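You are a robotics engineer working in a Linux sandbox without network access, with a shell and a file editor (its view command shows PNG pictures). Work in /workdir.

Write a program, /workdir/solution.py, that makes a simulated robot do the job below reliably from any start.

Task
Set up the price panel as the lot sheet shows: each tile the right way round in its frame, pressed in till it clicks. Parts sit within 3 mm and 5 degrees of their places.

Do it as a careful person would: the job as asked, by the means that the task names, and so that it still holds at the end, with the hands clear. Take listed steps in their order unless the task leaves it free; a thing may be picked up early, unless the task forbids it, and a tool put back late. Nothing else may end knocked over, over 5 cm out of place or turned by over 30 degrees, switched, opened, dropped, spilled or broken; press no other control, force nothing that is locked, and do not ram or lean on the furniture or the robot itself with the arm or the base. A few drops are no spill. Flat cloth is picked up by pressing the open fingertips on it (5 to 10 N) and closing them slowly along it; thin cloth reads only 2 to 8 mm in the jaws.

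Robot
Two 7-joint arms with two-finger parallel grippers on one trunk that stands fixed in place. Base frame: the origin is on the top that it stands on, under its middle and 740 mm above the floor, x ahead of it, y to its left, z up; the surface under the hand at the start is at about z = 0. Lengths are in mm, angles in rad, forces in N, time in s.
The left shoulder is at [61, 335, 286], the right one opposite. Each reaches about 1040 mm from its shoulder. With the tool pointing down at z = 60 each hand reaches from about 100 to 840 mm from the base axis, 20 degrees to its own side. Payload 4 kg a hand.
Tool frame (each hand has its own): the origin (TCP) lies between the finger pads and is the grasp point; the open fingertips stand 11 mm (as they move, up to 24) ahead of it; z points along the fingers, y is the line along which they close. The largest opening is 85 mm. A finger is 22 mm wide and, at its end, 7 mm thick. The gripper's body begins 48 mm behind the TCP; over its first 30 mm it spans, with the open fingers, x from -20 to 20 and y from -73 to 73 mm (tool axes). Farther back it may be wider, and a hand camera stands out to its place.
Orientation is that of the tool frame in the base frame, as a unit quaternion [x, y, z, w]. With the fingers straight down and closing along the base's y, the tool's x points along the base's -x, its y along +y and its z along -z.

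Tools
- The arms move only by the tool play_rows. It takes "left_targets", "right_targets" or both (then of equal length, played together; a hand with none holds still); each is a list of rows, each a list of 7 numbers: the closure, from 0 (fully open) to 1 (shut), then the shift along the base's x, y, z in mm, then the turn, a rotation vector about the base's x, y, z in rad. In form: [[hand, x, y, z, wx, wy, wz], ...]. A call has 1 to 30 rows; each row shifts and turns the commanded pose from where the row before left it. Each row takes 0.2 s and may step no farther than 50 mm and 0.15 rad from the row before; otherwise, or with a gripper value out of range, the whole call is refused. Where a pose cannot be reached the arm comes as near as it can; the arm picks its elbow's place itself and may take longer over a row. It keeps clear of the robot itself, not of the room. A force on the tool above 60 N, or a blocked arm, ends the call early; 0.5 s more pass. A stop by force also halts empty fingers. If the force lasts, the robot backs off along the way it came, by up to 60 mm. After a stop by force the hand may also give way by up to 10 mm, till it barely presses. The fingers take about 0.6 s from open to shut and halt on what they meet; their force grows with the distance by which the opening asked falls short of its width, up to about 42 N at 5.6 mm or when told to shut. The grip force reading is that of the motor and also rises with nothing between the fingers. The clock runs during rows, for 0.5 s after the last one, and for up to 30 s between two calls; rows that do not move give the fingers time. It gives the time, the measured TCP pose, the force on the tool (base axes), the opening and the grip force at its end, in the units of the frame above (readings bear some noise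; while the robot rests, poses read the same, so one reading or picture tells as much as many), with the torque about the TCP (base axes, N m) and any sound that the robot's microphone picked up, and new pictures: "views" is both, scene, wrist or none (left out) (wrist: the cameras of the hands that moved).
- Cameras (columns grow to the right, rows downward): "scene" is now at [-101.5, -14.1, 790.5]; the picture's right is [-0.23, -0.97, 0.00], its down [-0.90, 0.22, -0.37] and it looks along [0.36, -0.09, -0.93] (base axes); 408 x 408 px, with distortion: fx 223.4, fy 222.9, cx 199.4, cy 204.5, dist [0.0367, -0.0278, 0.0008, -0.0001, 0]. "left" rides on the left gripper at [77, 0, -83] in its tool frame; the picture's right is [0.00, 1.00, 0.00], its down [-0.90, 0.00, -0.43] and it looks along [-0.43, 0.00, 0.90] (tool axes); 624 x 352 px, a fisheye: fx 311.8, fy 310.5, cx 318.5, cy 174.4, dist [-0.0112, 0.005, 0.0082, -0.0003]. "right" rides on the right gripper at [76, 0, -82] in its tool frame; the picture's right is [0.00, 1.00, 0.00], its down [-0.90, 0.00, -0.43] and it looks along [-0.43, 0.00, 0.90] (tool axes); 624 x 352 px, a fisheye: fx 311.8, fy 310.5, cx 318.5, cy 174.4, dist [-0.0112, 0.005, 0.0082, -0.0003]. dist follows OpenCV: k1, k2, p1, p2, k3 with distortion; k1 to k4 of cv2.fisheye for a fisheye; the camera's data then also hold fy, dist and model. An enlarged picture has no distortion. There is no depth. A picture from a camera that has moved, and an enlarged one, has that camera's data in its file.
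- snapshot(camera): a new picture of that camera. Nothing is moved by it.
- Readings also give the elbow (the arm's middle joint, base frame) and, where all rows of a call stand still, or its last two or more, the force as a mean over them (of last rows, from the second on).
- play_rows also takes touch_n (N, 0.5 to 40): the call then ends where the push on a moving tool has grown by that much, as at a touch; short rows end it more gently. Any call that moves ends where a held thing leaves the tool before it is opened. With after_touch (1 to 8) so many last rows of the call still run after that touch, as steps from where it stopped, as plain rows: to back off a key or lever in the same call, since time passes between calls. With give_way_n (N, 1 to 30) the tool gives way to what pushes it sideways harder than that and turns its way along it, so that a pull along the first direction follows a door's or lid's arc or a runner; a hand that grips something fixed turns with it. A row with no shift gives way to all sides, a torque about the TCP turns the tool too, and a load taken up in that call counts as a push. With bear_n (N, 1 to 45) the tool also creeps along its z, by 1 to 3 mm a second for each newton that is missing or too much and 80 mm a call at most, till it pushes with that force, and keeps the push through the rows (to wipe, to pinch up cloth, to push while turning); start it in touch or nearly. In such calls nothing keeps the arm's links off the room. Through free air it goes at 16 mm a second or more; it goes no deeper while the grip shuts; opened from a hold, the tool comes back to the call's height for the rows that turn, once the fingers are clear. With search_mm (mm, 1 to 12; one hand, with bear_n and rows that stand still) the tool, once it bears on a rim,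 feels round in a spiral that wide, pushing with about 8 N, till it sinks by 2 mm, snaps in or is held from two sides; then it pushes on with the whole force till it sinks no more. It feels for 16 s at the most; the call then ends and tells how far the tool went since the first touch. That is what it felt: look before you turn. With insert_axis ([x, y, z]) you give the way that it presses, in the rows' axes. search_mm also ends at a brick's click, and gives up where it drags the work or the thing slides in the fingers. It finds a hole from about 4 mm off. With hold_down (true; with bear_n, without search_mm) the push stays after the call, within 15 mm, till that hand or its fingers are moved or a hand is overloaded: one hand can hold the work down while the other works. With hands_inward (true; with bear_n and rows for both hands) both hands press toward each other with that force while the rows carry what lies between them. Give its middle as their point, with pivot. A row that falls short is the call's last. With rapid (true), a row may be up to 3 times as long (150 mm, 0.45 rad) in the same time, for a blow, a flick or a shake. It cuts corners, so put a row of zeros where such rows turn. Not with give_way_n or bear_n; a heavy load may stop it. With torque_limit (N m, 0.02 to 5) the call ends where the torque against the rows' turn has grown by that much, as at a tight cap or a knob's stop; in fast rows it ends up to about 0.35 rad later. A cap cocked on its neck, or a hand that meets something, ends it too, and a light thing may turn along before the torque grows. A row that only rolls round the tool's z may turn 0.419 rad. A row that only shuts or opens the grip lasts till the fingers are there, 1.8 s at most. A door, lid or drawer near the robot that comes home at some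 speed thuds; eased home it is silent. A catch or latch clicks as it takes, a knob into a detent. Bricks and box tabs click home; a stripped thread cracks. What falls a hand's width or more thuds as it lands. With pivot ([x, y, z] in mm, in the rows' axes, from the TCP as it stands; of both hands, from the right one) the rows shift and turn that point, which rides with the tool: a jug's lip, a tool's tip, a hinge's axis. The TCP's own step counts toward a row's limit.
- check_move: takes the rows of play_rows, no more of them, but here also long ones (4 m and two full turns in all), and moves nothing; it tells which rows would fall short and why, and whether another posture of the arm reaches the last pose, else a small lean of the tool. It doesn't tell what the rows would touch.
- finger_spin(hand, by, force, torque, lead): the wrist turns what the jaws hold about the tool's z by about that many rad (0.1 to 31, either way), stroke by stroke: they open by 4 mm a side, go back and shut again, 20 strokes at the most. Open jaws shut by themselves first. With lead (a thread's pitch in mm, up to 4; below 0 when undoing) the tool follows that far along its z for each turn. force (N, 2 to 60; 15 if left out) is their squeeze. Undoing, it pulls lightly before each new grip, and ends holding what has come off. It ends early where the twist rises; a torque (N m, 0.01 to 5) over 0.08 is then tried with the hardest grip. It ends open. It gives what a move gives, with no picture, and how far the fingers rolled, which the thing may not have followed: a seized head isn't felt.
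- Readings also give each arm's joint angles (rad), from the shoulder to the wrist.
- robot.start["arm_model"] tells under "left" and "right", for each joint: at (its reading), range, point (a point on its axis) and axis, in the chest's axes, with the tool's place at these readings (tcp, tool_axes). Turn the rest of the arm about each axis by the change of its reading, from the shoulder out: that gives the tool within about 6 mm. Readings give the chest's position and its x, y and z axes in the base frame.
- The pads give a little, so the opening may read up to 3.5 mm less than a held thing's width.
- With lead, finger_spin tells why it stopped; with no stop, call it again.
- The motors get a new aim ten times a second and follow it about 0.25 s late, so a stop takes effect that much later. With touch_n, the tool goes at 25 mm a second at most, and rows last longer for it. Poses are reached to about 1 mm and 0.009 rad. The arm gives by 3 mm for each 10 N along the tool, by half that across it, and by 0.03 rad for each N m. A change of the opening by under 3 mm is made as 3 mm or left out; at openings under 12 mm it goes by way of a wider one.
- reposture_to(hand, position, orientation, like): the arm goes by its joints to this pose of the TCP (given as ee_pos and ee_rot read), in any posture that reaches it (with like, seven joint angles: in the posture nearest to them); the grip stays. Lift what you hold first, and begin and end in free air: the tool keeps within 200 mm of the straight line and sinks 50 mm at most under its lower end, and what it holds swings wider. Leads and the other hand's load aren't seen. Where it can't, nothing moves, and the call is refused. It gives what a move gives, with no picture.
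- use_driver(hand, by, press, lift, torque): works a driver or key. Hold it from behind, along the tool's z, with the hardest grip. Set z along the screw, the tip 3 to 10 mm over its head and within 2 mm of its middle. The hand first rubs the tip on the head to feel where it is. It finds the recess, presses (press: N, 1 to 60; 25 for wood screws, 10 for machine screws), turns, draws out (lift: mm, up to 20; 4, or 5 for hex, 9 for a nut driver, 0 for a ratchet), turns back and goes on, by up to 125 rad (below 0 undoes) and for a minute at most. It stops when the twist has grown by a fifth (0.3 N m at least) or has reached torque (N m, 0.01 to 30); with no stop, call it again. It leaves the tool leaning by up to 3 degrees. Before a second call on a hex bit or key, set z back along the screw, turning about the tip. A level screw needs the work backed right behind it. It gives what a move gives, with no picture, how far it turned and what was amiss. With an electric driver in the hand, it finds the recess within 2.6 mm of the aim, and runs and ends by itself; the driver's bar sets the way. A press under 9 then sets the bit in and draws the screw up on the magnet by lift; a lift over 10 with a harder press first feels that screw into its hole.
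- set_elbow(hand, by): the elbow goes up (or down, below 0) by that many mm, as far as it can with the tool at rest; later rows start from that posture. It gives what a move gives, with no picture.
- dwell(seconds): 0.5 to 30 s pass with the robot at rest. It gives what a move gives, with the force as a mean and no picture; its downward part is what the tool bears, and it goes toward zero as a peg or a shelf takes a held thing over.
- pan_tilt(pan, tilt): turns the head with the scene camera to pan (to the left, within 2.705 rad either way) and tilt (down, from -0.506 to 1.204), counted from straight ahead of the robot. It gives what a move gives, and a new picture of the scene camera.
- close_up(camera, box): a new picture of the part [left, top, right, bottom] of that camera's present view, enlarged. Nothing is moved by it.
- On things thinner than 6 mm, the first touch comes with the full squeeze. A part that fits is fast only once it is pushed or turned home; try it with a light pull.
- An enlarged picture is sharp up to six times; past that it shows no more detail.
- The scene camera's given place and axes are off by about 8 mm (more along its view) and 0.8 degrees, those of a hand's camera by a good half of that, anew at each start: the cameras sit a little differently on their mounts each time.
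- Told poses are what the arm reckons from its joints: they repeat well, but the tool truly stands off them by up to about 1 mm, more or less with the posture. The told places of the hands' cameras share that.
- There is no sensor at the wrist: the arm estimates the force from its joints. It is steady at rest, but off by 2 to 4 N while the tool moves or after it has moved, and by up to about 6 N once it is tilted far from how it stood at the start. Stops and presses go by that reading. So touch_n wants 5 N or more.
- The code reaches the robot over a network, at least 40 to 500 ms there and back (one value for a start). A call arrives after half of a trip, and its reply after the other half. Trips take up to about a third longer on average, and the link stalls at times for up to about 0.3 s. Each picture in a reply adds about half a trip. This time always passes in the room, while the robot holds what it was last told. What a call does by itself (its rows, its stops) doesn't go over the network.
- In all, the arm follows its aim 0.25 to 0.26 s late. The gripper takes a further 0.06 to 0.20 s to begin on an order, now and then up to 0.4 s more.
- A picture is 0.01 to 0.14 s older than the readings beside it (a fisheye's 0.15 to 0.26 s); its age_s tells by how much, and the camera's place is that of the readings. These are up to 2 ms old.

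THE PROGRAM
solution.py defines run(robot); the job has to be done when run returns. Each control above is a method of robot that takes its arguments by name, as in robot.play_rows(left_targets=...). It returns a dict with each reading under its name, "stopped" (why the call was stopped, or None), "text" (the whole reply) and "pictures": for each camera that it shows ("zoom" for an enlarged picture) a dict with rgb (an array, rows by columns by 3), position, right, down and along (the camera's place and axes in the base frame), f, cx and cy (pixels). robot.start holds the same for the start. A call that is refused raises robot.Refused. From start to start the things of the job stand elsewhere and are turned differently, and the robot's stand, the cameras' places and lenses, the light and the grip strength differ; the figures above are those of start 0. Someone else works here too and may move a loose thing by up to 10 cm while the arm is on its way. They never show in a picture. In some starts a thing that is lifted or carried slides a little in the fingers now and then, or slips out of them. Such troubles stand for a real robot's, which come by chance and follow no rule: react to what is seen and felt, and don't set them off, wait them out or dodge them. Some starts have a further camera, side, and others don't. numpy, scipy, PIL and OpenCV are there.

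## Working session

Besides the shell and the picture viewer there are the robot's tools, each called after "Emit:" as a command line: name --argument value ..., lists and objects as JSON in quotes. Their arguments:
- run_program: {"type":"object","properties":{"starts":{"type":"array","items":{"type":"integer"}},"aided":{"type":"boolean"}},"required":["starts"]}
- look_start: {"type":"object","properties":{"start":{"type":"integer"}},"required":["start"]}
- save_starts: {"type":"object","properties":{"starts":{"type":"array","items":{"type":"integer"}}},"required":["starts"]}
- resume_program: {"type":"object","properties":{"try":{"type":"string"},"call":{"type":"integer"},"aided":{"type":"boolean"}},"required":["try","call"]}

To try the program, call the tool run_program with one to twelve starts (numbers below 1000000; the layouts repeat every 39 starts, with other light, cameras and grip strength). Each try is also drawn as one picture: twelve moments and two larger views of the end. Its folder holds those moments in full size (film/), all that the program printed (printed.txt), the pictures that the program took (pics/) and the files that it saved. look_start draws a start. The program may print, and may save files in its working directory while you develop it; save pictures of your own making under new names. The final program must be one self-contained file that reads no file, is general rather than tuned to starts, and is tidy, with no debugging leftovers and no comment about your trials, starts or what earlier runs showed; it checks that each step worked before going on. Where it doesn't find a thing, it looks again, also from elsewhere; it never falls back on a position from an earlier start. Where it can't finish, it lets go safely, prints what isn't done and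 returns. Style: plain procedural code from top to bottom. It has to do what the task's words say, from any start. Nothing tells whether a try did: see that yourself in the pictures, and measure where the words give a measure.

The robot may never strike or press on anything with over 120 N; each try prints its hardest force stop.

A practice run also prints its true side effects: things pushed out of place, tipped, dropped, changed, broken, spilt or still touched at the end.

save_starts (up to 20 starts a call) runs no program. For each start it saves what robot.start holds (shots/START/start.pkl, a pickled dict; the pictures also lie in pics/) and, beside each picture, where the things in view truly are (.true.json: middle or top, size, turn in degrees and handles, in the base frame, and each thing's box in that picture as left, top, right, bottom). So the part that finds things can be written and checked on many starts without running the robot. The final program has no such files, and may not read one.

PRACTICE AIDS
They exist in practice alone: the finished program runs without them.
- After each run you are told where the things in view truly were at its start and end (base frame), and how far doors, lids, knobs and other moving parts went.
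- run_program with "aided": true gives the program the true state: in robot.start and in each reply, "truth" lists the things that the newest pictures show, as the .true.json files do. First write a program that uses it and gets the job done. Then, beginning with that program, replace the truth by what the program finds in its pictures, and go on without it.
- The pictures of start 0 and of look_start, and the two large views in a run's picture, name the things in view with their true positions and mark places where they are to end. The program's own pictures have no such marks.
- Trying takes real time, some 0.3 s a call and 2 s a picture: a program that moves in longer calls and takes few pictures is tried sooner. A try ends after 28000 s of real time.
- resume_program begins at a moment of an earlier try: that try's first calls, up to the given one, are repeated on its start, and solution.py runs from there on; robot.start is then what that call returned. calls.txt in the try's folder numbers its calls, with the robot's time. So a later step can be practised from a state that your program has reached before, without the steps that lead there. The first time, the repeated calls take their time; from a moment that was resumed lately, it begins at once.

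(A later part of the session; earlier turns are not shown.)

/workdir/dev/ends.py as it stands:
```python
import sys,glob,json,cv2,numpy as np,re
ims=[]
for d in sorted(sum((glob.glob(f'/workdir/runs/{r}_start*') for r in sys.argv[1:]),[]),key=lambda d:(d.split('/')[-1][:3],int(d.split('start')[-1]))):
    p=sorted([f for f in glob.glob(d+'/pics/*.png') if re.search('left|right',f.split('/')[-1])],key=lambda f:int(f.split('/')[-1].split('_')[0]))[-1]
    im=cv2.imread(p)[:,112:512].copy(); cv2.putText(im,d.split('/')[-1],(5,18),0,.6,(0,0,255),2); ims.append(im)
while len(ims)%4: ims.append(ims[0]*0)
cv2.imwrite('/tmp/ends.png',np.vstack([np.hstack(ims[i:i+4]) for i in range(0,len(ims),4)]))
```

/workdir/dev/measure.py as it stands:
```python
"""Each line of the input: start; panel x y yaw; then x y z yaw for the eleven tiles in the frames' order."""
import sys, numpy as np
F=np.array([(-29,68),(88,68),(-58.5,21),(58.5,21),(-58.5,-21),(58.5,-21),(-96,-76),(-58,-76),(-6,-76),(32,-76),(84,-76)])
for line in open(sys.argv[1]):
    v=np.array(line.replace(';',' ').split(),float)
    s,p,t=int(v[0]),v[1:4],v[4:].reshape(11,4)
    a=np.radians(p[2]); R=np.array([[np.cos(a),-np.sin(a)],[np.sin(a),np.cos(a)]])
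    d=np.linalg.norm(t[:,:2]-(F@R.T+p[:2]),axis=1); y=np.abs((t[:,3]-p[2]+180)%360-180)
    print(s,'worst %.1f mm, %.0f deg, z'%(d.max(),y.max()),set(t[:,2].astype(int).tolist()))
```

Emit:
run_program --starts '[52,53,54,55,56,57,58,59,60,61,62,63]'

```text
start 52: the program ran to its end; ended at 609 s after 361 calls; force stops 0; side effects: none; picture: runs/019_start52/film.png
truly, at the start (base frame, mm): price panel middle [306.0, -141.0, 6.0], turned -89.0 degrees; hake tile middle [291.0, 89.0, 6.0], turned -100.0 degrees; grade tile middle [458.0, -383.0, 6.0], turned -11.0 degrees; northern zone tile middle [315.0, 323.0, 6.0], turned -99.0 degrees; wild caught tile middle [407.0, 226.0, 6.0], turned 26.0 degrees; line caught tile middle [407.0, 407.0, 6.0], turned -85.0 degrees; fresh tile middle [456.0, 108.0, 6.0], turned 37.0 degrees; number one tile middle [326.0, -404.0, 6.0], turned -104.0 degrees; number two tile middle [308.0, -537.0, 6.0], turned 55.0 degrees; number nine tile middle [314.0, -341.0, 6.0], turned 84.0 degrees; number five tile middle [249.0, -317.0, 6.0], turned -101.0 degrees; unit tile middle [494.0, -272.0, 6.0], turned 7.0 degrees; lot sheet middle [673.0, -198.0, 133.0], turned -84.0 degrees; number three tile middle [315.0, -470.0, 6.0], turned -91.0 degrees; sea bass tile middle [225.0, 140.0, 6.0], turned -90.0 degrees; number seven tile middle [230.0, -390.0, 6.0], turned -88.0 degrees
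truly, at the end (base frame, mm): price panel middle [307.0, -142.0, 6.0], turned -89.0 degrees; hake tile middle [374.0, -112.0, 14.0], turned -89.0 degrees; grade tile middle [376.0, -229.0, 14.0], turned -90.0 degrees; northern zone tile middle [327.0, -83.0, 14.0], turned -89.0 degrees; wild caught tile middle [328.0, -200.0, 14.0], turned -89.0 degrees; line caught tile middle [285.0, -84.0, 14.0], turned -89.0 degrees; fresh tile middle [286.0, -201.0, 14.0], turned -89.0 degrees; number one tile middle [229.0, -47.0, 14.0], turned -89.0 degrees; number two tile middle [230.0, -85.0, 14.0], turned -89.0 degrees; number nine tile middle [230.0, -137.0, 14.0], turned -89.0 degrees; number five tile middle [231.0, -175.0, 14.0], turned -89.0 degrees; unit tile middle [232.0, -227.0, 14.0], turned -89.0 degrees; number seven tile middle [230.0, -390.0, 6.0], turned -88.0 degrees; lot sheet middle [673.0, -198.0, 133.0], turned -84.0 degrees; sea bass tile middle [225.0, 140.0, 6.0], turned -90.0 degrees
The sheet shows: MERLUZA, EXTRA, FAO 27, SALVAJE, ANZUELO, FRESCO, 1, 2, 9, 5, EUR/kg
All tiles are pressed into their frames.

start 53: the program ran to its end; ended at 767 s after 361 calls; force stops 0; side effects: none; picture: runs/019_start53/film.png
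truly, at the start (base frame, mm): price panel middle [246.0, -100.0, 6.0], turned -94.0 degrees; hake tile middle [291.0, 147.0, 6.0], turned -85.0 degrees; grade tile middle [576.0, -405.0, 6.0], turned 59.0 degrees; northern zone tile middle [288.0, 344.0, 6.0], turned -74.0 degrees; wild caught tile middle [415.0, 219.0, 6.0], turned -80.0 degrees; line caught tile middle [377.0, 403.0, 6.0], turned -136.0 degrees; fresh tile middle [358.0, 159.0, 6.0], turned -80.0 degrees; number one tile middle [339.0, -367.0, 6.0], turned -47.0 degrees; number two tile middle [143.0, -426.0, 6.0], turned 23.0 degrees; number nine tile middle [307.0, -307.0, 6.0], turned 98.0 degrees; number five tile middle [173.0, -275.0, 6.0], turned -101.0 degrees; unit tile middle [428.0, -212.0, 6.0], turned 118.0 degrees; sea bass tile middle [225.0, 140.0, 6.0], turned -90.0 degrees; lot sheet middle [651.0, -116.0, 133.0], turned -70.0 degrees; central zone tile middle [225.0, 310.0, 6.0], turned -93.0 degrees
truly, at the end (base frame, mm): price panel middle [246.0, -99.0, 6.0], turned -94.0 degrees; hake tile middle [316.0, -75.0, 14.0], turned -94.0 degrees; grade tile middle [308.0, -192.0, 14.0], turned -94.0 degrees; northern zone tile middle [271.0, -43.0, 14.0], turned -94.0 degrees; wild caught tile middle [263.0, -159.0, 14.0], turned -94.0 degrees; line caught tile middle [229.0, -40.0, 14.0], turned -94.0 degrees; fresh tile middle [221.0, -156.0, 14.0], turned -94.0 degrees; number one tile middle [177.0, 1.0, 14.0], turned -94.0 degrees; number two tile middle [174.0, -36.0, 14.0], turned -94.0 degrees; number nine tile middle [171.0, -88.0, 14.0], turned -94.0 degrees; number five tile middle [168.0, -126.0, 14.0], turned -93.0 degrees; unit tile middle [164.0, -178.0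, 14.0], turned -94.0 degrees; sea bass tile middle [225.0, 140.0, 6.0], turned -90.0 degrees; central zone tile middle [225.0, 310.0, 6.0], turned -93.0 degrees; number seven tile middle [230.0, -390.0, 6.0], turned -88.0 degrees
The sheet shows: MERLUZA, EXTRA, FAO 27, SALVAJE, ANZUELO, FRESCO, 1, 2, 9, 5, EUR/kg
All tiles are pressed into their frames.

start 54: the program ran to its end; ended at 685 s after 364 calls; force stops 0; side effects: none; picture: runs/019_start54/film.png
truly, at the start (base frame, mm): price panel middle [220.0, -105.0, 6.0], turned -83.0 degrees; hake tile middle [255.0, 137.0, 6.0], turned -96.0 degrees; grade tile middle [423.0, -367.0, 6.0], turned -145.0 degrees; northern zone tile middle [244.0, 289.0, 6.0], turned -69.0 degrees; wild caught tile middle [446.0, 54.0, 6.0], turned 131.0 degrees; line caught tile middle [386.0, 323.0, 6.0], turned 146.0 degrees; fresh tile middle [365.0, 111.0, 6.0], turned -89.0 degrees; number one tile middle [348.0, -321.0, 6.0], turned 70.0 degrees; number two tile middle [157.0, -503.0, 6.0], turned 64.0 degrees; number nine tile middle [258.0, -320.0, 6.0], turned -68.0 degrees; number five tile middle [152.0, -299.0, 6.0], turned -73.0 degrees; unit tile middle [429.0, -245.0, 6.0], turned -112.0 degrees; lot sheet middle [618.0, -203.0, 133.0], turned -93.0 degrees; sea bass tile middle [175.0, 140.0, 6.0], turned -90.0 degrees; number three tile middle [265.0, -470.0, 6.0], turned -91.0 degrees
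truly, at the end (base frame, mm): price panel middle [220.0, -106.0, 6.0], turned -82.0 degrees; hake tile middle [283.0, -68.0, 14.0], turned -82.0 degrees; grade tile middle [299.0, -184.0, 14.0], turned -82.0 degrees; northern zone tile middle [233.0, -45.0, 14.0], turned -83.0 degrees; wild caught tile middle [248.0, -161.0, 14.0], turned -82.0 degrees; line caught tile middle [191.0, -50.0, 14.0], turned -83.0 degrees; fresh tile middle [207.0, -166.0, 14.0], turned -82.0 degrees; number one tile middle [132.0, -21.0, 14.0], turned -82.0 degrees; number two tile middle [137.0, -58.0, 14.0], turned -82.0 degrees; number nine tile middle [144.0, -110.0, 14.0], turned -82.0 degrees; number five tile middle [149.0, -147.0, 14.0], turned -82.0 degrees; unit tile middle [156.0, -199.0, 14.0], turned -82.0 degrees; sea bass tile middle [175.0, 140.0, 6.0], turned -90.0 degrees; number seven tile middle [180.0, -390.0, 6.0], turned -88.0 degrees; central zone tile middle [175.0, 310.0, 6.0], turned -93.0 degrees; lot sheet middle [618.0, -203.0, 133.0], turned -93.0 degrees
The sheet shows: MERLUZA, EXTRA, FAO 27, SALVAJE, ANZUELO, FRESCO, 1, 2, 9, 5, EUR/kg
All tiles are pressed into their frames.

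start 55: the program ran to its end; ended at 547 s after 329 calls; force stops 0; side effects: none; picture: runs/019_start55/film.png
truly, at the start (base frame, mm): price panel middle [304.0, -99.0, 6.0], turned -94.0 degrees; hake tile middle [288.0, 157.0, 6.0], turned -92.0 degrees; grade tile middle [414.0, -425.0, 6.0], turned 161.0 degrees; northern zone tile middle [210.0, 397.0, 6.0], turned -7.0 degrees; wild caught tile middle [386.0, 217.0, 6.0], turned 158.0 degrees; line caught tile middle [382.0, 335.0, 6.0], turned 61.0 degrees; fresh tile middle [450.0, 83.0, 6.0], turned -16.0 degrees; number one tile middle [303.0, -404.0, 6.0], turned -84.0 degrees; number two tile middle [234.0, -476.0, 6.0], turned -82.0 degrees; number nine tile middle [314.0, -312.0, 6.0], turned -145.0 degrees; number five tile middle [210.0, -321.0, 6.0], turned -35.0 degrees; unit tile middle [417.0, -310.0, 6.0], turned -114.0 degrees; lot sheet middle [678.0, -11.0, 133.0], turned -97.0 degrees; sea bass tile middle [225.0, 140.0, 6.0], turned -90.0 degrees; central zone tile middle [225.0, 310.0, 6.0], turned -93.0 degrees; number three tile middle [315.0, -470.0, 6.0], turned -91.0 degrees
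truly, at the end (base frame, mm): price panel middle [304.0, -99.0, 6.0], turned -94.0 degrees; hake tile middle [374.0, -74.0, 14.0], turned -94.0 degrees; grade tile middle [366.0, -191.0, 14.0], turned -94.0 degrees; northern zone tile middle [329.0, -42.0, 14.0], turned -94.0 degrees; wild caught tile middle [321.0, -158.0, 14.0], turned -94.0 degrees; line caught tile middle [287.0, -39.0, 14.0], turned -93.0 degrees; fresh tile middle [279.0, -156.0, 14.0], turned -94.0 degrees; number one tile middle [235.0, 2.0, 14.0], turned -94.0 degrees; number two tile middle [232.0, -36.0, 14.0], turned -94.0 degrees; number nine tile middle [229.0, -87.0, 14.0], turned -94.0 degrees; number five tile middle [226.0, -125.0, 14.0], turned -94.0 degrees; unit tile middle [223.0, -177.0, 14.0], turned -94.0 degrees; number seven tile middle [230.0, -390.0, 6.0], turned -88.0 degrees; sea bass tile middle [225.0, 140.0, 6.0], turned -90.0 degrees; number three tile middle [315.0, -470.0, 6.0], turned -91.0 degrees; lot sheet middle [678.0, -11.0, 133.0], turned -97.0 degrees
The sheet shows: MERLUZA, EXTRA, FAO 27, SALVAJE, ANZUELO, FRESCO, 1, 2, 9, 5, EUR/kg
All tiles are pressed into their frames.

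start 56: the program ran to its end; ended at 763 s after 399 calls; force stops 0; side effects: none; picture: runs/019_start56/film.png
truly, at the start (base frame, mm): price panel middle [288.0, -162.0, 6.0], turned -84.0 degrees; hake tile middle [247.0, 131.0, 6.0], turned -90.0 degrees; grade tile middle [442.0, -430.0, 6.0], turned 6.0 degrees; northern zone tile middle [217.0, 392.0, 6.0], turned 111.0 degrees; wild caught tile middle [507.0, 71.0, 6.0], turned 66.0 degrees; line caught tile middle [428.0, 178.0, 6.0], turned -94.0 degrees; fresh tile middle [367.0, 99.0, 6.0], turned -75.0 degrees; number one tile middle [299.0, -442.0, 6.0], turned -97.0 degrees; number two tile middle [64.0, -453.0, 6.0], turned 178.0 degrees; number nine tile middle [297.0, -361.0, 6.0], turned 27.0 degrees; number five tile middle [155.0, -356.0, 6.0], turned 31.0 degrees; unit tile middle [371.0, -407.0, 6.0], turned 108.0 degrees; lot sheet middle [622.0, -289.0, 133.0], turned -94.0 degrees; sea bass tile middle [175.0, 90.0, 6.0], turned -90.0 degrees; number three tile middle [265.0, -520.0, 6.0], turned -91.0 degrees; central zone tile middle [175.0, 260.0, 6.0], turned -93.0 degrees
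truly, at the end (base frame, mm): price panel middle [288.0, -162.0, 6.0], turned -84.0 degrees; hake tile middle [353.0, -125.0, 14.0], turned -84.0 degrees; grade tile middle [366.0, -242.0, 14.0], turned -84.0 degrees; northern zone tile middle [303.0, -101.0, 14.0], turned -84.0 degrees; wild caught tile middle [316.0, -218.0, 14.0], turned -84.0 degrees; line caught tile middle [261.0, -106.0, 14.0], turned -84.0 degrees; fresh tile middle [274.0, -222.0, 14.0], turned -83.0 degrees; number one tile middle [202.0, -74.0, 14.0], turned -84.0 degrees; number two tile middle [207.0, -112.0, 14.0], turned -84.0 degrees; number nine tile middle [212.0, -164.0, 14.0], turned -84.0 degrees; number five tile middle [216.0, -202.0, 14.0], turned -84.0 degrees; unit tile middle [222.0, -253.0, 14.0], turned -84.0 degrees; sea bass tile middle [175.0, 90.0, 6.0], turned -90.0 degrees; lot sheet middle [622.0, -289.0, 133.0], turned -94.0 degrees; number seven tile middle [180.0, -440.0, 6.0], turned -88.0 degrees; central zone tile middle [175.0, 260.0, 6.0], turned -93.0 degrees
The sheet shows: MERLUZA, EXTRA, FAO 27, SALVAJE, ANZUELO, FRESCO, 1, 2, 9, 5, EUR/kg
All tiles are pressed into their frames.

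start 57: the program ran to its end; ended at 674 s after 383 calls; force stops 0; side effects: none; picture: runs/019_start57/film.png
truly, at the start (base frame, mm): price panel middle [441.0, 82.0, 6.0], turned 3.0 degrees; hake tile middle [684.0, 53.0, 6.0], turned -167.0 degrees; grade tile middle [136.0, -101.0, 6.0], turned 84.0 degrees; northern zone tile middle [899.0, 10.0, 6.0], turned -167.0 degrees; wild caught tile middle [739.0, -116.0, 6.0], turned 172.0 degrees; line caught tile middle [926.0, -136.0, 6.0], turned -19.0 degrees; fresh tile middle [550.0, -104.0, 6.0], turned -149.0 degrees; number one tile middle [165.0, -27.0, 6.0], turned 148.0 degrees; number two tile middle [107.0, 240.0, 6.0], turned 59.0 degrees; number nine tile middle [262.0, -32.0, 6.0], turned -171.0 degrees; number five tile middle [222.0, 51.0, 6.0], turned -27.0 degrees; unit tile middle [257.0, -104.0, 6.0], turned -75.0 degrees; lot sheet middle [567.0, -283.0, 133.0], turned 176.0 degrees; number seven tile middle [160.0, 120.0, 6.0], turned -178.0 degrees; sea bass tile middle [690.0, 125.0, 6.0], turned -180.0 degrees
truly, at the end (base frame, mm): price panel middle [441.0, 83.0, 6.0], turned 3.0 degrees; hake tile middle [408.0, 149.0, 14.0], turned 2.0 degrees; grade tile middle [525.0, 155.0, 14.0], turned 3.0 degrees; northern zone tile middle [381.0, 101.0, 14.0], turned 3.0 degrees; wild caught tile middle [498.0, 106.0, 14.0], turned 3.0 degrees; line caught tile middle [383.0, 59.0, 14.0], turned 3.0 degrees; fresh tile middle [500.0, 64.0, 14.0], turned 3.0 degrees; number one tile middle [348.0, 2.0, 14.0], turned 3.0 degrees; number two tile middle [386.0, 4.0, 14.0], turned 3.0 degrees; number nine tile middle [438.0, 6.0, 14.0], turned 3.0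 degrees; number five tile middle [476.0, 8.0, 14.0], turned 3.0 degrees; unit tile middle [528.0, 11.0, 14.0], turned 3.0 degrees; number seven tile middle [160.0, 120.0, 6.0], turned -178.0 degrees; sea bass tile middle [690.0, 125.0, 6.0], turned -180.0 degrees; number three tile middle [80.0, 35.0, 6.0], turned 179.0 degrees; lot sheet middle [567.0, -283.0, 133.0], turned 176.0 degrees
The sheet shows: MERLUZA, EXTRA, FAO 27, SALVAJE, ANZUELO, FRESCO, 1, 2, 9, 5, EUR/kg
MERLUZA has slipped out of the fingers
FAO 27 has slipped out of the fingers
All tiles are pressed into their frames.

start 58: the program ran to its end; ended at 661 s after 356 calls; force stops 0; side effects: none; picture: runs/019_start58/film.png
truly, at the start (base frame, mm): price panel middle [440.0, 25.0, 6.0], turned -180.0 degrees; hake tile middle [678.0, 43.0, 6.0], turned -180.0 degrees; grade tile middle [144.0, -76.0, 6.0], turned -168.0 degrees; northern zone tile middle [908.0, -12.0, 6.0], turned -72.0 degrees; wild caught tile middle [617.0, -90.0, 6.0], turned -108.0 degrees; line caught tile middle [786.0, -177.0, 6.0], turned 115.0 degrees; fresh tile middle [694.0, -47.0, 6.0], turned 63.0 degrees; number one tile middle [107.0, 125.0, 6.0], turned -2.0 degrees; number two tile middle [140.0, 40.0, 6.0], turned 145.0 degrees; number nine tile middle [227.0, 83.0, 6.0], turned 151.0 degrees; number five tile middle [325.0, 255.0, 6.0], turned 93.0 degrees; unit tile middle [234.0, 5.0, 6.0], turned -162.0 degrees; lot sheet middle [465.0, -318.0, 133.0], turned 175.0 degrees; sea bass tile middle [690.0, 125.0, 6.0], turned -180.0 degrees; number seven tile middle [160.0, 120.0, 6.0], turned -178.0 degrees
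truly, at the end (base frame, mm): price panel middle [442.0, 26.0, 6.0], turned 180.0 degrees; hake tile middle [471.0, -42.0, 14.0], turned 180.0 degrees; grade tile middle [354.0, -41.0, 14.0], turned 180.0 degrees; northern zone tile middle [500.0, 5.0, 14.0], turned 180.0 degrees; wild caught tile middle [383.0, 5.0, 14.0], turned 180.0 degrees; line caught tile middle [500.0, 47.0, 14.0], turned -180.0 degrees; fresh tile middle [383.0, 47.0, 14.0], turned 180.0 degrees; number one tile middle [538.0, 102.0, 14.0], turned 179.0 degrees; number two tile middle [500.0, 102.0, 14.0], turned 179.0 degrees; number nine tile middle [448.0, 102.0, 14.0], turned -180.0 degrees; number five tile middle [410.0, 102.0, 14.0], turned -180.0 degrees; unit tile middle [358.0, 103.0, 14.0], turned 180.0 degrees; sea bass tile middle [690.0, 125.0, 6.0], turned -180.0 degrees; number seven tile middle [160.0, 120.0, 6.0], turned -178.0 degrees; lot sheet middle [465.0, -318.0, 133.0], turned 175.0 degrees; number three tile middle [80.0, 35.0, 6.0], turned 179.0 degrees
The sheet shows: MERLUZA, EXTRA, FAO 27, SALVAJE, ANZUELO, FRESCO, 1, 2, 9, 5, EUR/kg
All tiles are pressed into their frames.

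start 59: the program ran to its end; ended at 635 s after 349 calls; force stops 0; side effects: none; picture: runs/019_start59/film.png
truly, at the start (base frame, mm): price panel middle [422.0, 64.0, 6.0], turned 179.0 degrees; hake tile middle [731.0, 58.0, 6.0], turned 170.0 degrees; grade tile middle [190.0, -217.0, 6.0], turned 138.0 degrees; northern zone tile middle [951.0, 66.0, 6.0], turned -177.0 degrees; wild caught tile middle [621.0, -125.0, 6.0], turned 37.0 degrees; line caught tile middle [865.0, -38.0, 6.0], turned 175.0 degrees; fresh tile middle [713.0, -28.0, 6.0], turned 157.0 degrees; number one tile middle [165.0, -12.0, 6.0], turned 33.0 degrees; number two tile middle [82.0, 124.0, 6.0], turned 16.0 degrees; number nine tile middle [248.0, -92.0, 6.0], turned -142.0 degrees; number five tile middle [239.0, 214.0, 6.0], turned -168.0 degrees; unit tile middle [325.0, -113.0, 6.0], turned 11.0 degrees; lot sheet middle [476.0, -320.0, 133.0], turned 173.0 degrees; sea bass tile middle [690.0, 125.0, 6.0], turned -180.0 degrees; number seven tile middle [160.0, 120.0, 6.0], turned -178.0 degrees; number three tile middle [80.0, 35.0, 6.0], turned 179.0 degrees
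truly, at the end (base frame, mm): price panel middle [422.0, 64.0, 6.0], turned 179.0 degrees; hake tile middle [450.0, -5.0, 14.0], turned 179.0 degrees; grade tile middle [333.0, -2.0, 14.0], turned 178.0 degrees; northern zone tile middle [480.0, 42.0, 14.0], turned 179.0 degrees; wild caught tile middle [363.0, 44.0, 14.0], turned 179.0 degrees; line caught tile middle [481.0, 84.0, 14.0], turned 179.0 degrees; fresh tile middle [364.0, 86.0, 14.0], turned 179.0 degrees; number one tile middle [520.0, 138.0, 14.0], turned 179.0 degrees; number two tile middle [482.0, 139.0, 14.0], turned 179.0 degrees; number nine tile middle [430.0, 140.0, 14.0], turned 179.0 degrees; number five tile middle [392.0, 141.0, 14.0], turned 178.0 degrees; unit tile middle [340.0, 142.0, 14.0], turned 179.0 degrees; number seven tile middle [160.0, 120.0, 6.0], turned -178.0 degrees; number three tile middle [80.0, 35.0, 6.0], turned 179.0 degrees; sea bass tile middle [690.0, 125.0, 6.0], turned -180.0 degrees; lot sheet middle [476.0, -320.0, 133.0], turned 173.0 degrees
The sheet shows: MERLUZA, EXTRA, FAO 27, SALVAJE, ANZUELO, FRESCO, 1, 2, 9, 5, EUR/kg
All tiles are pressed into their frames.

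start 60: the program ran to its end; ended at 624 s after 357 calls; force stops 0; side effects: none; picture: runs/019_start60/film.png
truly, at the start (base frame, mm): price panel middle [325.0, -110.0, 6.0], turned -90.0 degrees; hake tile middle [290.0, 166.0, 6.0], turned -83.0 degrees; grade tile middle [392.0, -473.0, 6.0], turned 74.0 degrees; northern zone tile middle [334.0, 305.0, 6.0], turned -27.0 degrees; wild caught tile middle [500.0, 114.0, 6.0], turned 133.0 degrees; line caught tile middle [443.0, 235.0, 6.0], turned -82.0 degrees; fresh tile middle [411.0, 90.0, 6.0], turned -107.0 degrees; number one tile middle [177.0, -338.0, 6.0], turned 81.0 degrees; number two tile middle [118.0, -416.0, 6.0], turned -153.0 degrees; number nine tile middle [319.0, -326.0, 6.0], turned -94.0 degrees; number five tile middle [127.0, -244.0, 6.0], turned 165.0 degrees; unit tile middle [397.0, -318.0, 6.0], turned -102.0 degrees; lot sheet middle [571.0, -232.0, 133.0], turned -93.0 degrees; sea bass tile middle [225.0, 140.0, 6.0], turned -90.0 degrees; number three tile middle [315.0, -470.0, 6.0], turned -91.0 degrees; central zone tile middle [225.0, 310.0, 6.0], turned -93.0 degrees
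truly, at the end (base frame, mm): price panel middle [326.0, -110.0, 6.0], turned -90.0 degrees; hake tile middle [394.0, -81.0, 14.0], turned -90.0 degrees; grade tile middle [394.0, -198.0, 14.0], turned -90.0 degrees; northern zone tile middle [347.0, -52.0, 14.0], turned -90.0 degrees; wild caught tile middle [347.0, -169.0, 14.0], turned -90.0 degrees; line caught tile middle [305.0, -52.0, 14.0], turned -90.0 degrees; fresh tile middle [305.0, -169.0, 14.0], turned -90.0 degrees; number one tile middle [250.0, -14.0, 14.0], turned -90.0 degrees; number two tile middle [250.0, -52.0, 14.0], turned -90.0 degrees; number nine tile middle [250.0, -104.0, 14.0], turned -90.0 degrees; number five tile middle [250.0, -142.0, 14.0], turned -90.0 degrees; unit tile middle [250.0, -194.0, 14.0], turned -90.0 degrees; sea bass tile middle [225.0, 140.0, 6.0], turned -90.0 degrees; lot sheet middle [571.0, -232.0, 133.0], turned -93.0 degrees; number seven tile middle [230.0, -390.0, 6.0], turned -88.0 degrees; number three tile middle [315.0, -470.0, 6.0], turned -91.0 degrees
The sheet shows: MERLUZA, EXTRA, FAO 27, SALVAJE, ANZUELO, FRESCO, 1, 2, 9, 5, EUR/kg
All tiles are pressed into their frames.

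start 61: the program ran to its end; ended at 753 s after 394 calls; force stops 0; side effects: none; picture: runs/019_start61/film.png
truly, at the start (base frame, mm): price panel middle [260.0, -107.0, 6.0], turned -11.0 degrees; hake tile middle [292.0, 151.0, 6.0], turned -84.0 degrees; grade tile middle [385.0, -407.0, 6.0], turned 74.0 degrees; northern zone tile middle [314.0, 350.0, 6.0], turned -96.0 degrees; wild caught tile middle [474.0, 119.0, 6.0], turned 124.0 degrees; line caught tile middle [525.0, 350.0, 6.0], turned -120.0 degrees; fresh tile middle [403.0, 140.0, 6.0], turned -85.0 degrees; number one tile middle [305.0, -414.0, 6.0], turned -84.0 degrees; number two tile middle [34.0, -503.0, 6.0], turned -57.0 degrees; number nine tile middle [363.0, -314.0, 6.0], turned -101.0 degrees; number five tile middle [150.0, -339.0, 6.0], turned 71.0 degrees; unit tile middle [477.0, -349.0, 6.0], turned 42.0 degrees; lot sheet middle [642.0, 25.0, 133.0], turned -90.0 degrees; sea bass tile middle [225.0, 140.0, 6.0], turned -90.0 degrees; central zone tile middle [225.0, 310.0, 6.0], turned -93.0 degrees; number three tile middle [315.0, -470.0, 6.0], turned -91.0 degrees
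truly, at the end (base frame, mm): price panel middle [260.0, -106.0, 6.0], turned -11.0 degrees; hake tile middle [245.0, -33.0, 14.0], turned -11.0 degrees; grade tile middle [360.0, -56.0, 14.0], turned -12.0 degrees; northern zone tile middle [207.0, -74.0, 14.0], turned -11.0 degrees; wild caught tile middle [322.0, -97.0, 14.0], turned -11.0 degrees; line caught tile middle [199.0, -115.0, 14.0], turned -11.0 degrees; fresh tile middle [314.0, -138.0, 14.0], turned -11.0 degrees; number one tile middle [151.0, -161.0, 14.0], turned -11.0 degrees; number two tile middle [188.0, -169.0, 14.0], turned -12.0 degrees; number nine tile middle [239.0, -179.0, 14.0], turned -11.0 degrees; number five tile middle [277.0, -186.0, 14.0], turned -12.0 degrees; unit tile middle [328.0, -197.0, 14.0], turned -12.0 degrees; sea bass tile middle [225.0, 140.0, 6.0], turned -90.0 degrees; lot sheet middle [642.0, 25.0, 133.0], turned -90.0 degrees; number seven tile middle [230.0, -390.0, 6.0], turned -88.0 degrees; number three tile middle [315.0, -470.0, 6.0], turned -91.0 degrees
The sheet shows: MERLUZA, EXTRA, FAO 27, SALVAJE, ANZUELO, FRESCO, 1, 2, 9, 5, EUR/kg
All tiles are pressed into their frames.

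start 62: the program ran to its end; ended at 550 s after 329 calls; force stops 0; side effects: none; picture: runs/019_start62/film.png
truly, at the start (base frame, mm): price panel middle [317.0, -43.0, 6.0], turned -91.0 degrees; hake tile middle [298.0, 193.0, 6.0], turned -87.0 degrees; grade tile middle [418.0, -360.0, 6.0], turned -103.0 degrees; northern zone tile middle [292.0, 389.0, 6.0], turned -94.0 degrees; wild caught tile middle [487.0, 150.0, 6.0], turned -65.0 degrees; line caught tile middle [361.0, 354.0, 6.0], turned -105.0 degrees; fresh tile middle [384.0, 190.0, 6.0], turned -98.0 degrees; number one tile middle [263.0, -227.0, 6.0], turned -174.0 degrees; number two tile middle [193.0, -499.0, 6.0], turned -71.0 degrees; number nine tile middle [367.0, -264.0, 6.0], turned -40.0 degrees; number five tile middle [136.0, -85.0, 6.0], turned -169.0 degrees; unit tile middle [487.0, -174.0, 6.0], turned -74.0 degrees; lot sheet middle [667.0, -119.0, 133.0], turned -95.0 degrees; sea bass tile middle [225.0, 190.0, 6.0], turned -90.0 degrees; central zone tile middle [225.0, 360.0, 6.0], turned -93.0 degrees; number seven tile middle [230.0, -340.0, 6.0], turned -88.0 degrees
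truly, at the end (base frame, mm): price panel middle [317.0, -41.0, 6.0], turned -91.0 degrees; hake tile middle [385.0, -13.0, 14.0], turned -91.0 degrees; grade tile middle [383.0, -130.0, 14.0], turned -91.0 degrees; northern zone tile middle [339.0, 17.0, 14.0], turned -91.0 degrees; wild caught tile middle [337.0, -100.0, 14.0], turned -91.0 degrees; line caught tile middle [297.0, 17.0, 14.0], turned -91.0 degrees; fresh tile middle [295.0, -99.0, 14.0], turned -91.0 degrees; number one tile middle [242.0, 56.0, 14.0], turned -91.0 degrees; number two tile middle [242.0, 18.0, 14.0], turned -91.0 degrees; number nine tile middle [241.0, -34.0, 14.0], turned -91.0 degrees; number five tile middle [240.0, -72.0, 14.0], turned -91.0 degrees; unit tile middle [239.0, -124.0, 14.0], turned -91.0 degrees; number seven tile middle [230.0, -340.0, 6.0], turned -88.0 degrees; sea bass tile middle [225.0, 190.0, 6.0], turned -90.0 degrees; lot sheet middle [667.0, -119.0, 133.0], turned -95.0 degrees; number three tile middle [315.0, -420.0, 6.0], turned -91.0 degrees
The sheet shows: MERLUZA, EXTRA, FAO 27, SALVAJE, ANZUELO, FRESCO, 1, 2, 9, 5, EUR/kg
All tiles are pressed into their frames.

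start 63: the program ran to its end; ended at 631 s after 347 calls; force stops 0; side effects: none; picture: runs/019_start63/film.png
truly, at the start (base frame, mm): price panel middle [366.0, -210.0, 6.0], turned -104.0 degrees; hake tile middle [298.0, 51.0, 6.0], turned -91.0 degrees; grade tile middle [426.0, -485.0, 6.0], turned 21.0 degrees; northern zone tile middle [341.0, 278.0, 6.0], turned 122.0 degrees; wild caught tile middle [486.0, 57.0, 6.0], turned -160.0 degrees; line caught tile middle [410.0, 143.0, 6.0], turned 175.0 degrees; fresh tile middle [384.0, 43.0, 6.0], turned -108.0 degrees; number one tile middle [297.0, -500.0, 6.0], turned -85.0 degrees; number two tile middle [171.0, -572.0, 6.0], turned 175.0 degrees; number nine tile middle [240.0, -425.0, 6.0], turned -54.0 degrees; number five tile middle [102.0, -442.0, 6.0], turned 94.0 degrees; unit tile middle [479.0, -415.0, 6.0], turned -11.0 degrees; lot sheet middle [642.0, -286.0, 133.0], turned -90.0 degrees; number seven tile middle [230.0, -490.0, 6.0], turned -88.0 degrees; number three tile middle [315.0, -570.0, 6.0], turned -91.0 degrees
truly, at the end (base frame, mm): price panel middle [367.0, -209.0, 6.0], turned -104.0 degrees; hake tile middle [440.0, -197.0, 14.0], turned -104.0 degrees; grade tile middle [412.0, -310.0, 14.0], turned -104.0 degrees; northern zone tile middle [401.0, -157.0, 14.0], turned -103.0 degrees; wild caught tile middle [374.0, -271.0, 14.0], turned -104.0 degrees; line caught tile middle [360.0, -147.0, 14.0], turned -103.0 degrees; fresh tile middle [333.0, -261.0, 14.0], turned -103.0 degrees; number one tile middle [316.0, -98.0, 14.0], turned -104.0 degrees; number two tile middle [307.0, -135.0, 14.0], turned -104.0 degrees; number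 nine tile middle [294.0, -185.0, 14.0], turned -104.0 degrees; number five tile middle [286.0, -222.0, 14.0], turned -104.0 degrees; unit tile middle [273.0, -273.0, 14.0], turned -103.0 degrees; lot sheet middle [642.0, -286.0, 133.0], turned -90.0 degrees; sea bass tile middle [225.0, 40.0, 6.0], turned -90.0 degrees; number seven tile middle [230.0, -490.0, 6.0], turned -88.0 degrees
The sheet shows: MERLUZA, EXTRA, FAO 27, SALVAJE, ANZUELO, FRESCO, 1, 2, 9, 5, EUR/kg
All tiles are pressed into their frames.
```

```bash
cd /workdir && cat > /tmp/019.txt <<'E'
52; 307 -142 -89; 374 -112 14 -89; 376 -229 14 -90; 327 -83 14 -89; 328 -200 14 -89; 285 -84 14 -89; 286 -201 14 -89; 229 -47 14 -89; 230 -85 14 -89; 230 -137 14 -89; 231 -175 14 -89; 232 -227 14 -89
53; 246 -99 -94; 316 -75 14 -94; 308 -192 14 -94; 271 -43 14 -94; 263 -159 14 -94; 229 -40 14 -94; 221 -156 14 -94; 177 1 14 -94; 174 -36 14 -94; 171 -88 14 -94; 168 -126 14 -93; 164 -178 14 -94
54; 220 -106 -82; 283 -68 14 -82; 299 -184 14 -82; 233 -45 14 -83; 248 -161 14 -82; 191 -50 14 -83; 207 -166 14 -82; 132 -21 14 -82; 137 -58 14 -82; 144 -110 14 -82; 149 -147 14 -82; 156 -199 14 -82
55; 304 -99 -94; 374 -74 14 -94; 366 -191 14 -94; 329 -42 14 -94; 321 -158 14 -94; 287 -39 14 -93; 279 -156 14 -94; 235 2 14 -94; 232 -36 14 -94; 229 -87 14 -94; 226 -125 14 -94; 223 -177 14 -94
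56; 288 -162 -84; 353 -125 14 -84; 366 -242 14 -84; 303 -101 14 -84; 316 -218 14 -84; 261 -106 14 -84; 274 -222 14 -83; 202 -74 14 -84; 207 -112 14 -84; 212 -164 14 -84; 216 -202 14 -84; 222 -253 14 -84
57; 441 83 3; 408 149 14 2; 525 155 14 3; 381 101 14 3; 498 106 14 3; 383 59 14 3; 500 64 14 3; 348 2 14 3; 386 4 14 3; 438 6 14 3; 476 8 14 3; 528 11 14 3
58; 442 26 180; 471 -42 14 180; 354 -41 14 180; 500 5 14 180; 383 5 14 180; 500 47 14 -180; 383 47 14 180; 538 102 14 179; 500 102 14 179; 448 102 14 -180; 410 102 14 -180; 358 103 14 180
59; 422 64 179; 450 -5 14 179; 333 -2 14 178; 480 42 14 179; 363 44 14 179; 481 84 14 179; 364 86 14 179; 520 138 14 179; 482 139 14 179; 430 140 14 179; 392 141 14 178; 340 142 14 179
60; 326 -110 -90; 394 -81 14 -90; 394 -198 14 -90; 347 -52 14 -90; 347 -169 14 -90; 305 -52 14 -90; 305 -169 14 -90; 250 -14 14 -90; 250 -52 14 -90; 250 -104 14 -90; 250 -142 14 -90; 250 -194 14 -90
61; 260 -106 -11; 245 -33 14 -11; 360 -56 14 -12; 207 -74 14 -11; 322 -97 14 -11; 199 -115 14 -11; 314 -138 14 -11; 151 -161 14 -11; 188 -169 14 -12; 239 -179 14 -11; 277 -186 14 -12; 328 -197 14 -12
62; 317 -41 -91; 385 -13 14 -91; 383 -130 14 -91; 339 17 14 -91; 337 -100 14 -91; 297 17 14 -91; 295 -99 14 -91; 242 56 14 -91; 242 18 14 -91; 241 -34 14 -91; 240 -72 14 -91; 239 -124 14 -91
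63; 367 -209 -104; 440 -197 14 -104; 412 -310 14 -104; 401 -157 14 -103; 374 -271 14 -104; 360 -147 14 -103; 333 -261 14 -103; 316 -98 14 -104; 307 -135 14 -104; 294 -185 14 -104; 286 -222 14 -104; 273 -273 14 -103
E
python dev/measure.py /tmp/019.txt; python dev/ends.py 019
```

```text
52 worst 1.0 mm, 1 deg, z {14}
53 worst 1.1 mm, 1 deg, z {14}
54 worst 1.3 mm, 1 deg, z {14}
55 worst 0.8 mm, 1 deg, z {14}
56 worst 1.2 mm, 1 deg, z {14}
57 worst 1.3 mm, 1 deg, z {14}
58 worst 1.0 mm, 1 deg, z {14}
59 worst 0.9 mm, 1 deg, z {14}
60 worst 0.5 mm, 0 deg, z {14}
61 worst 1.3 mm, 1 deg, z {14}
62 worst 0.9 mm, 0 deg, z {14}
63 worst 0.9 mm, 1 deg, z {14}
```

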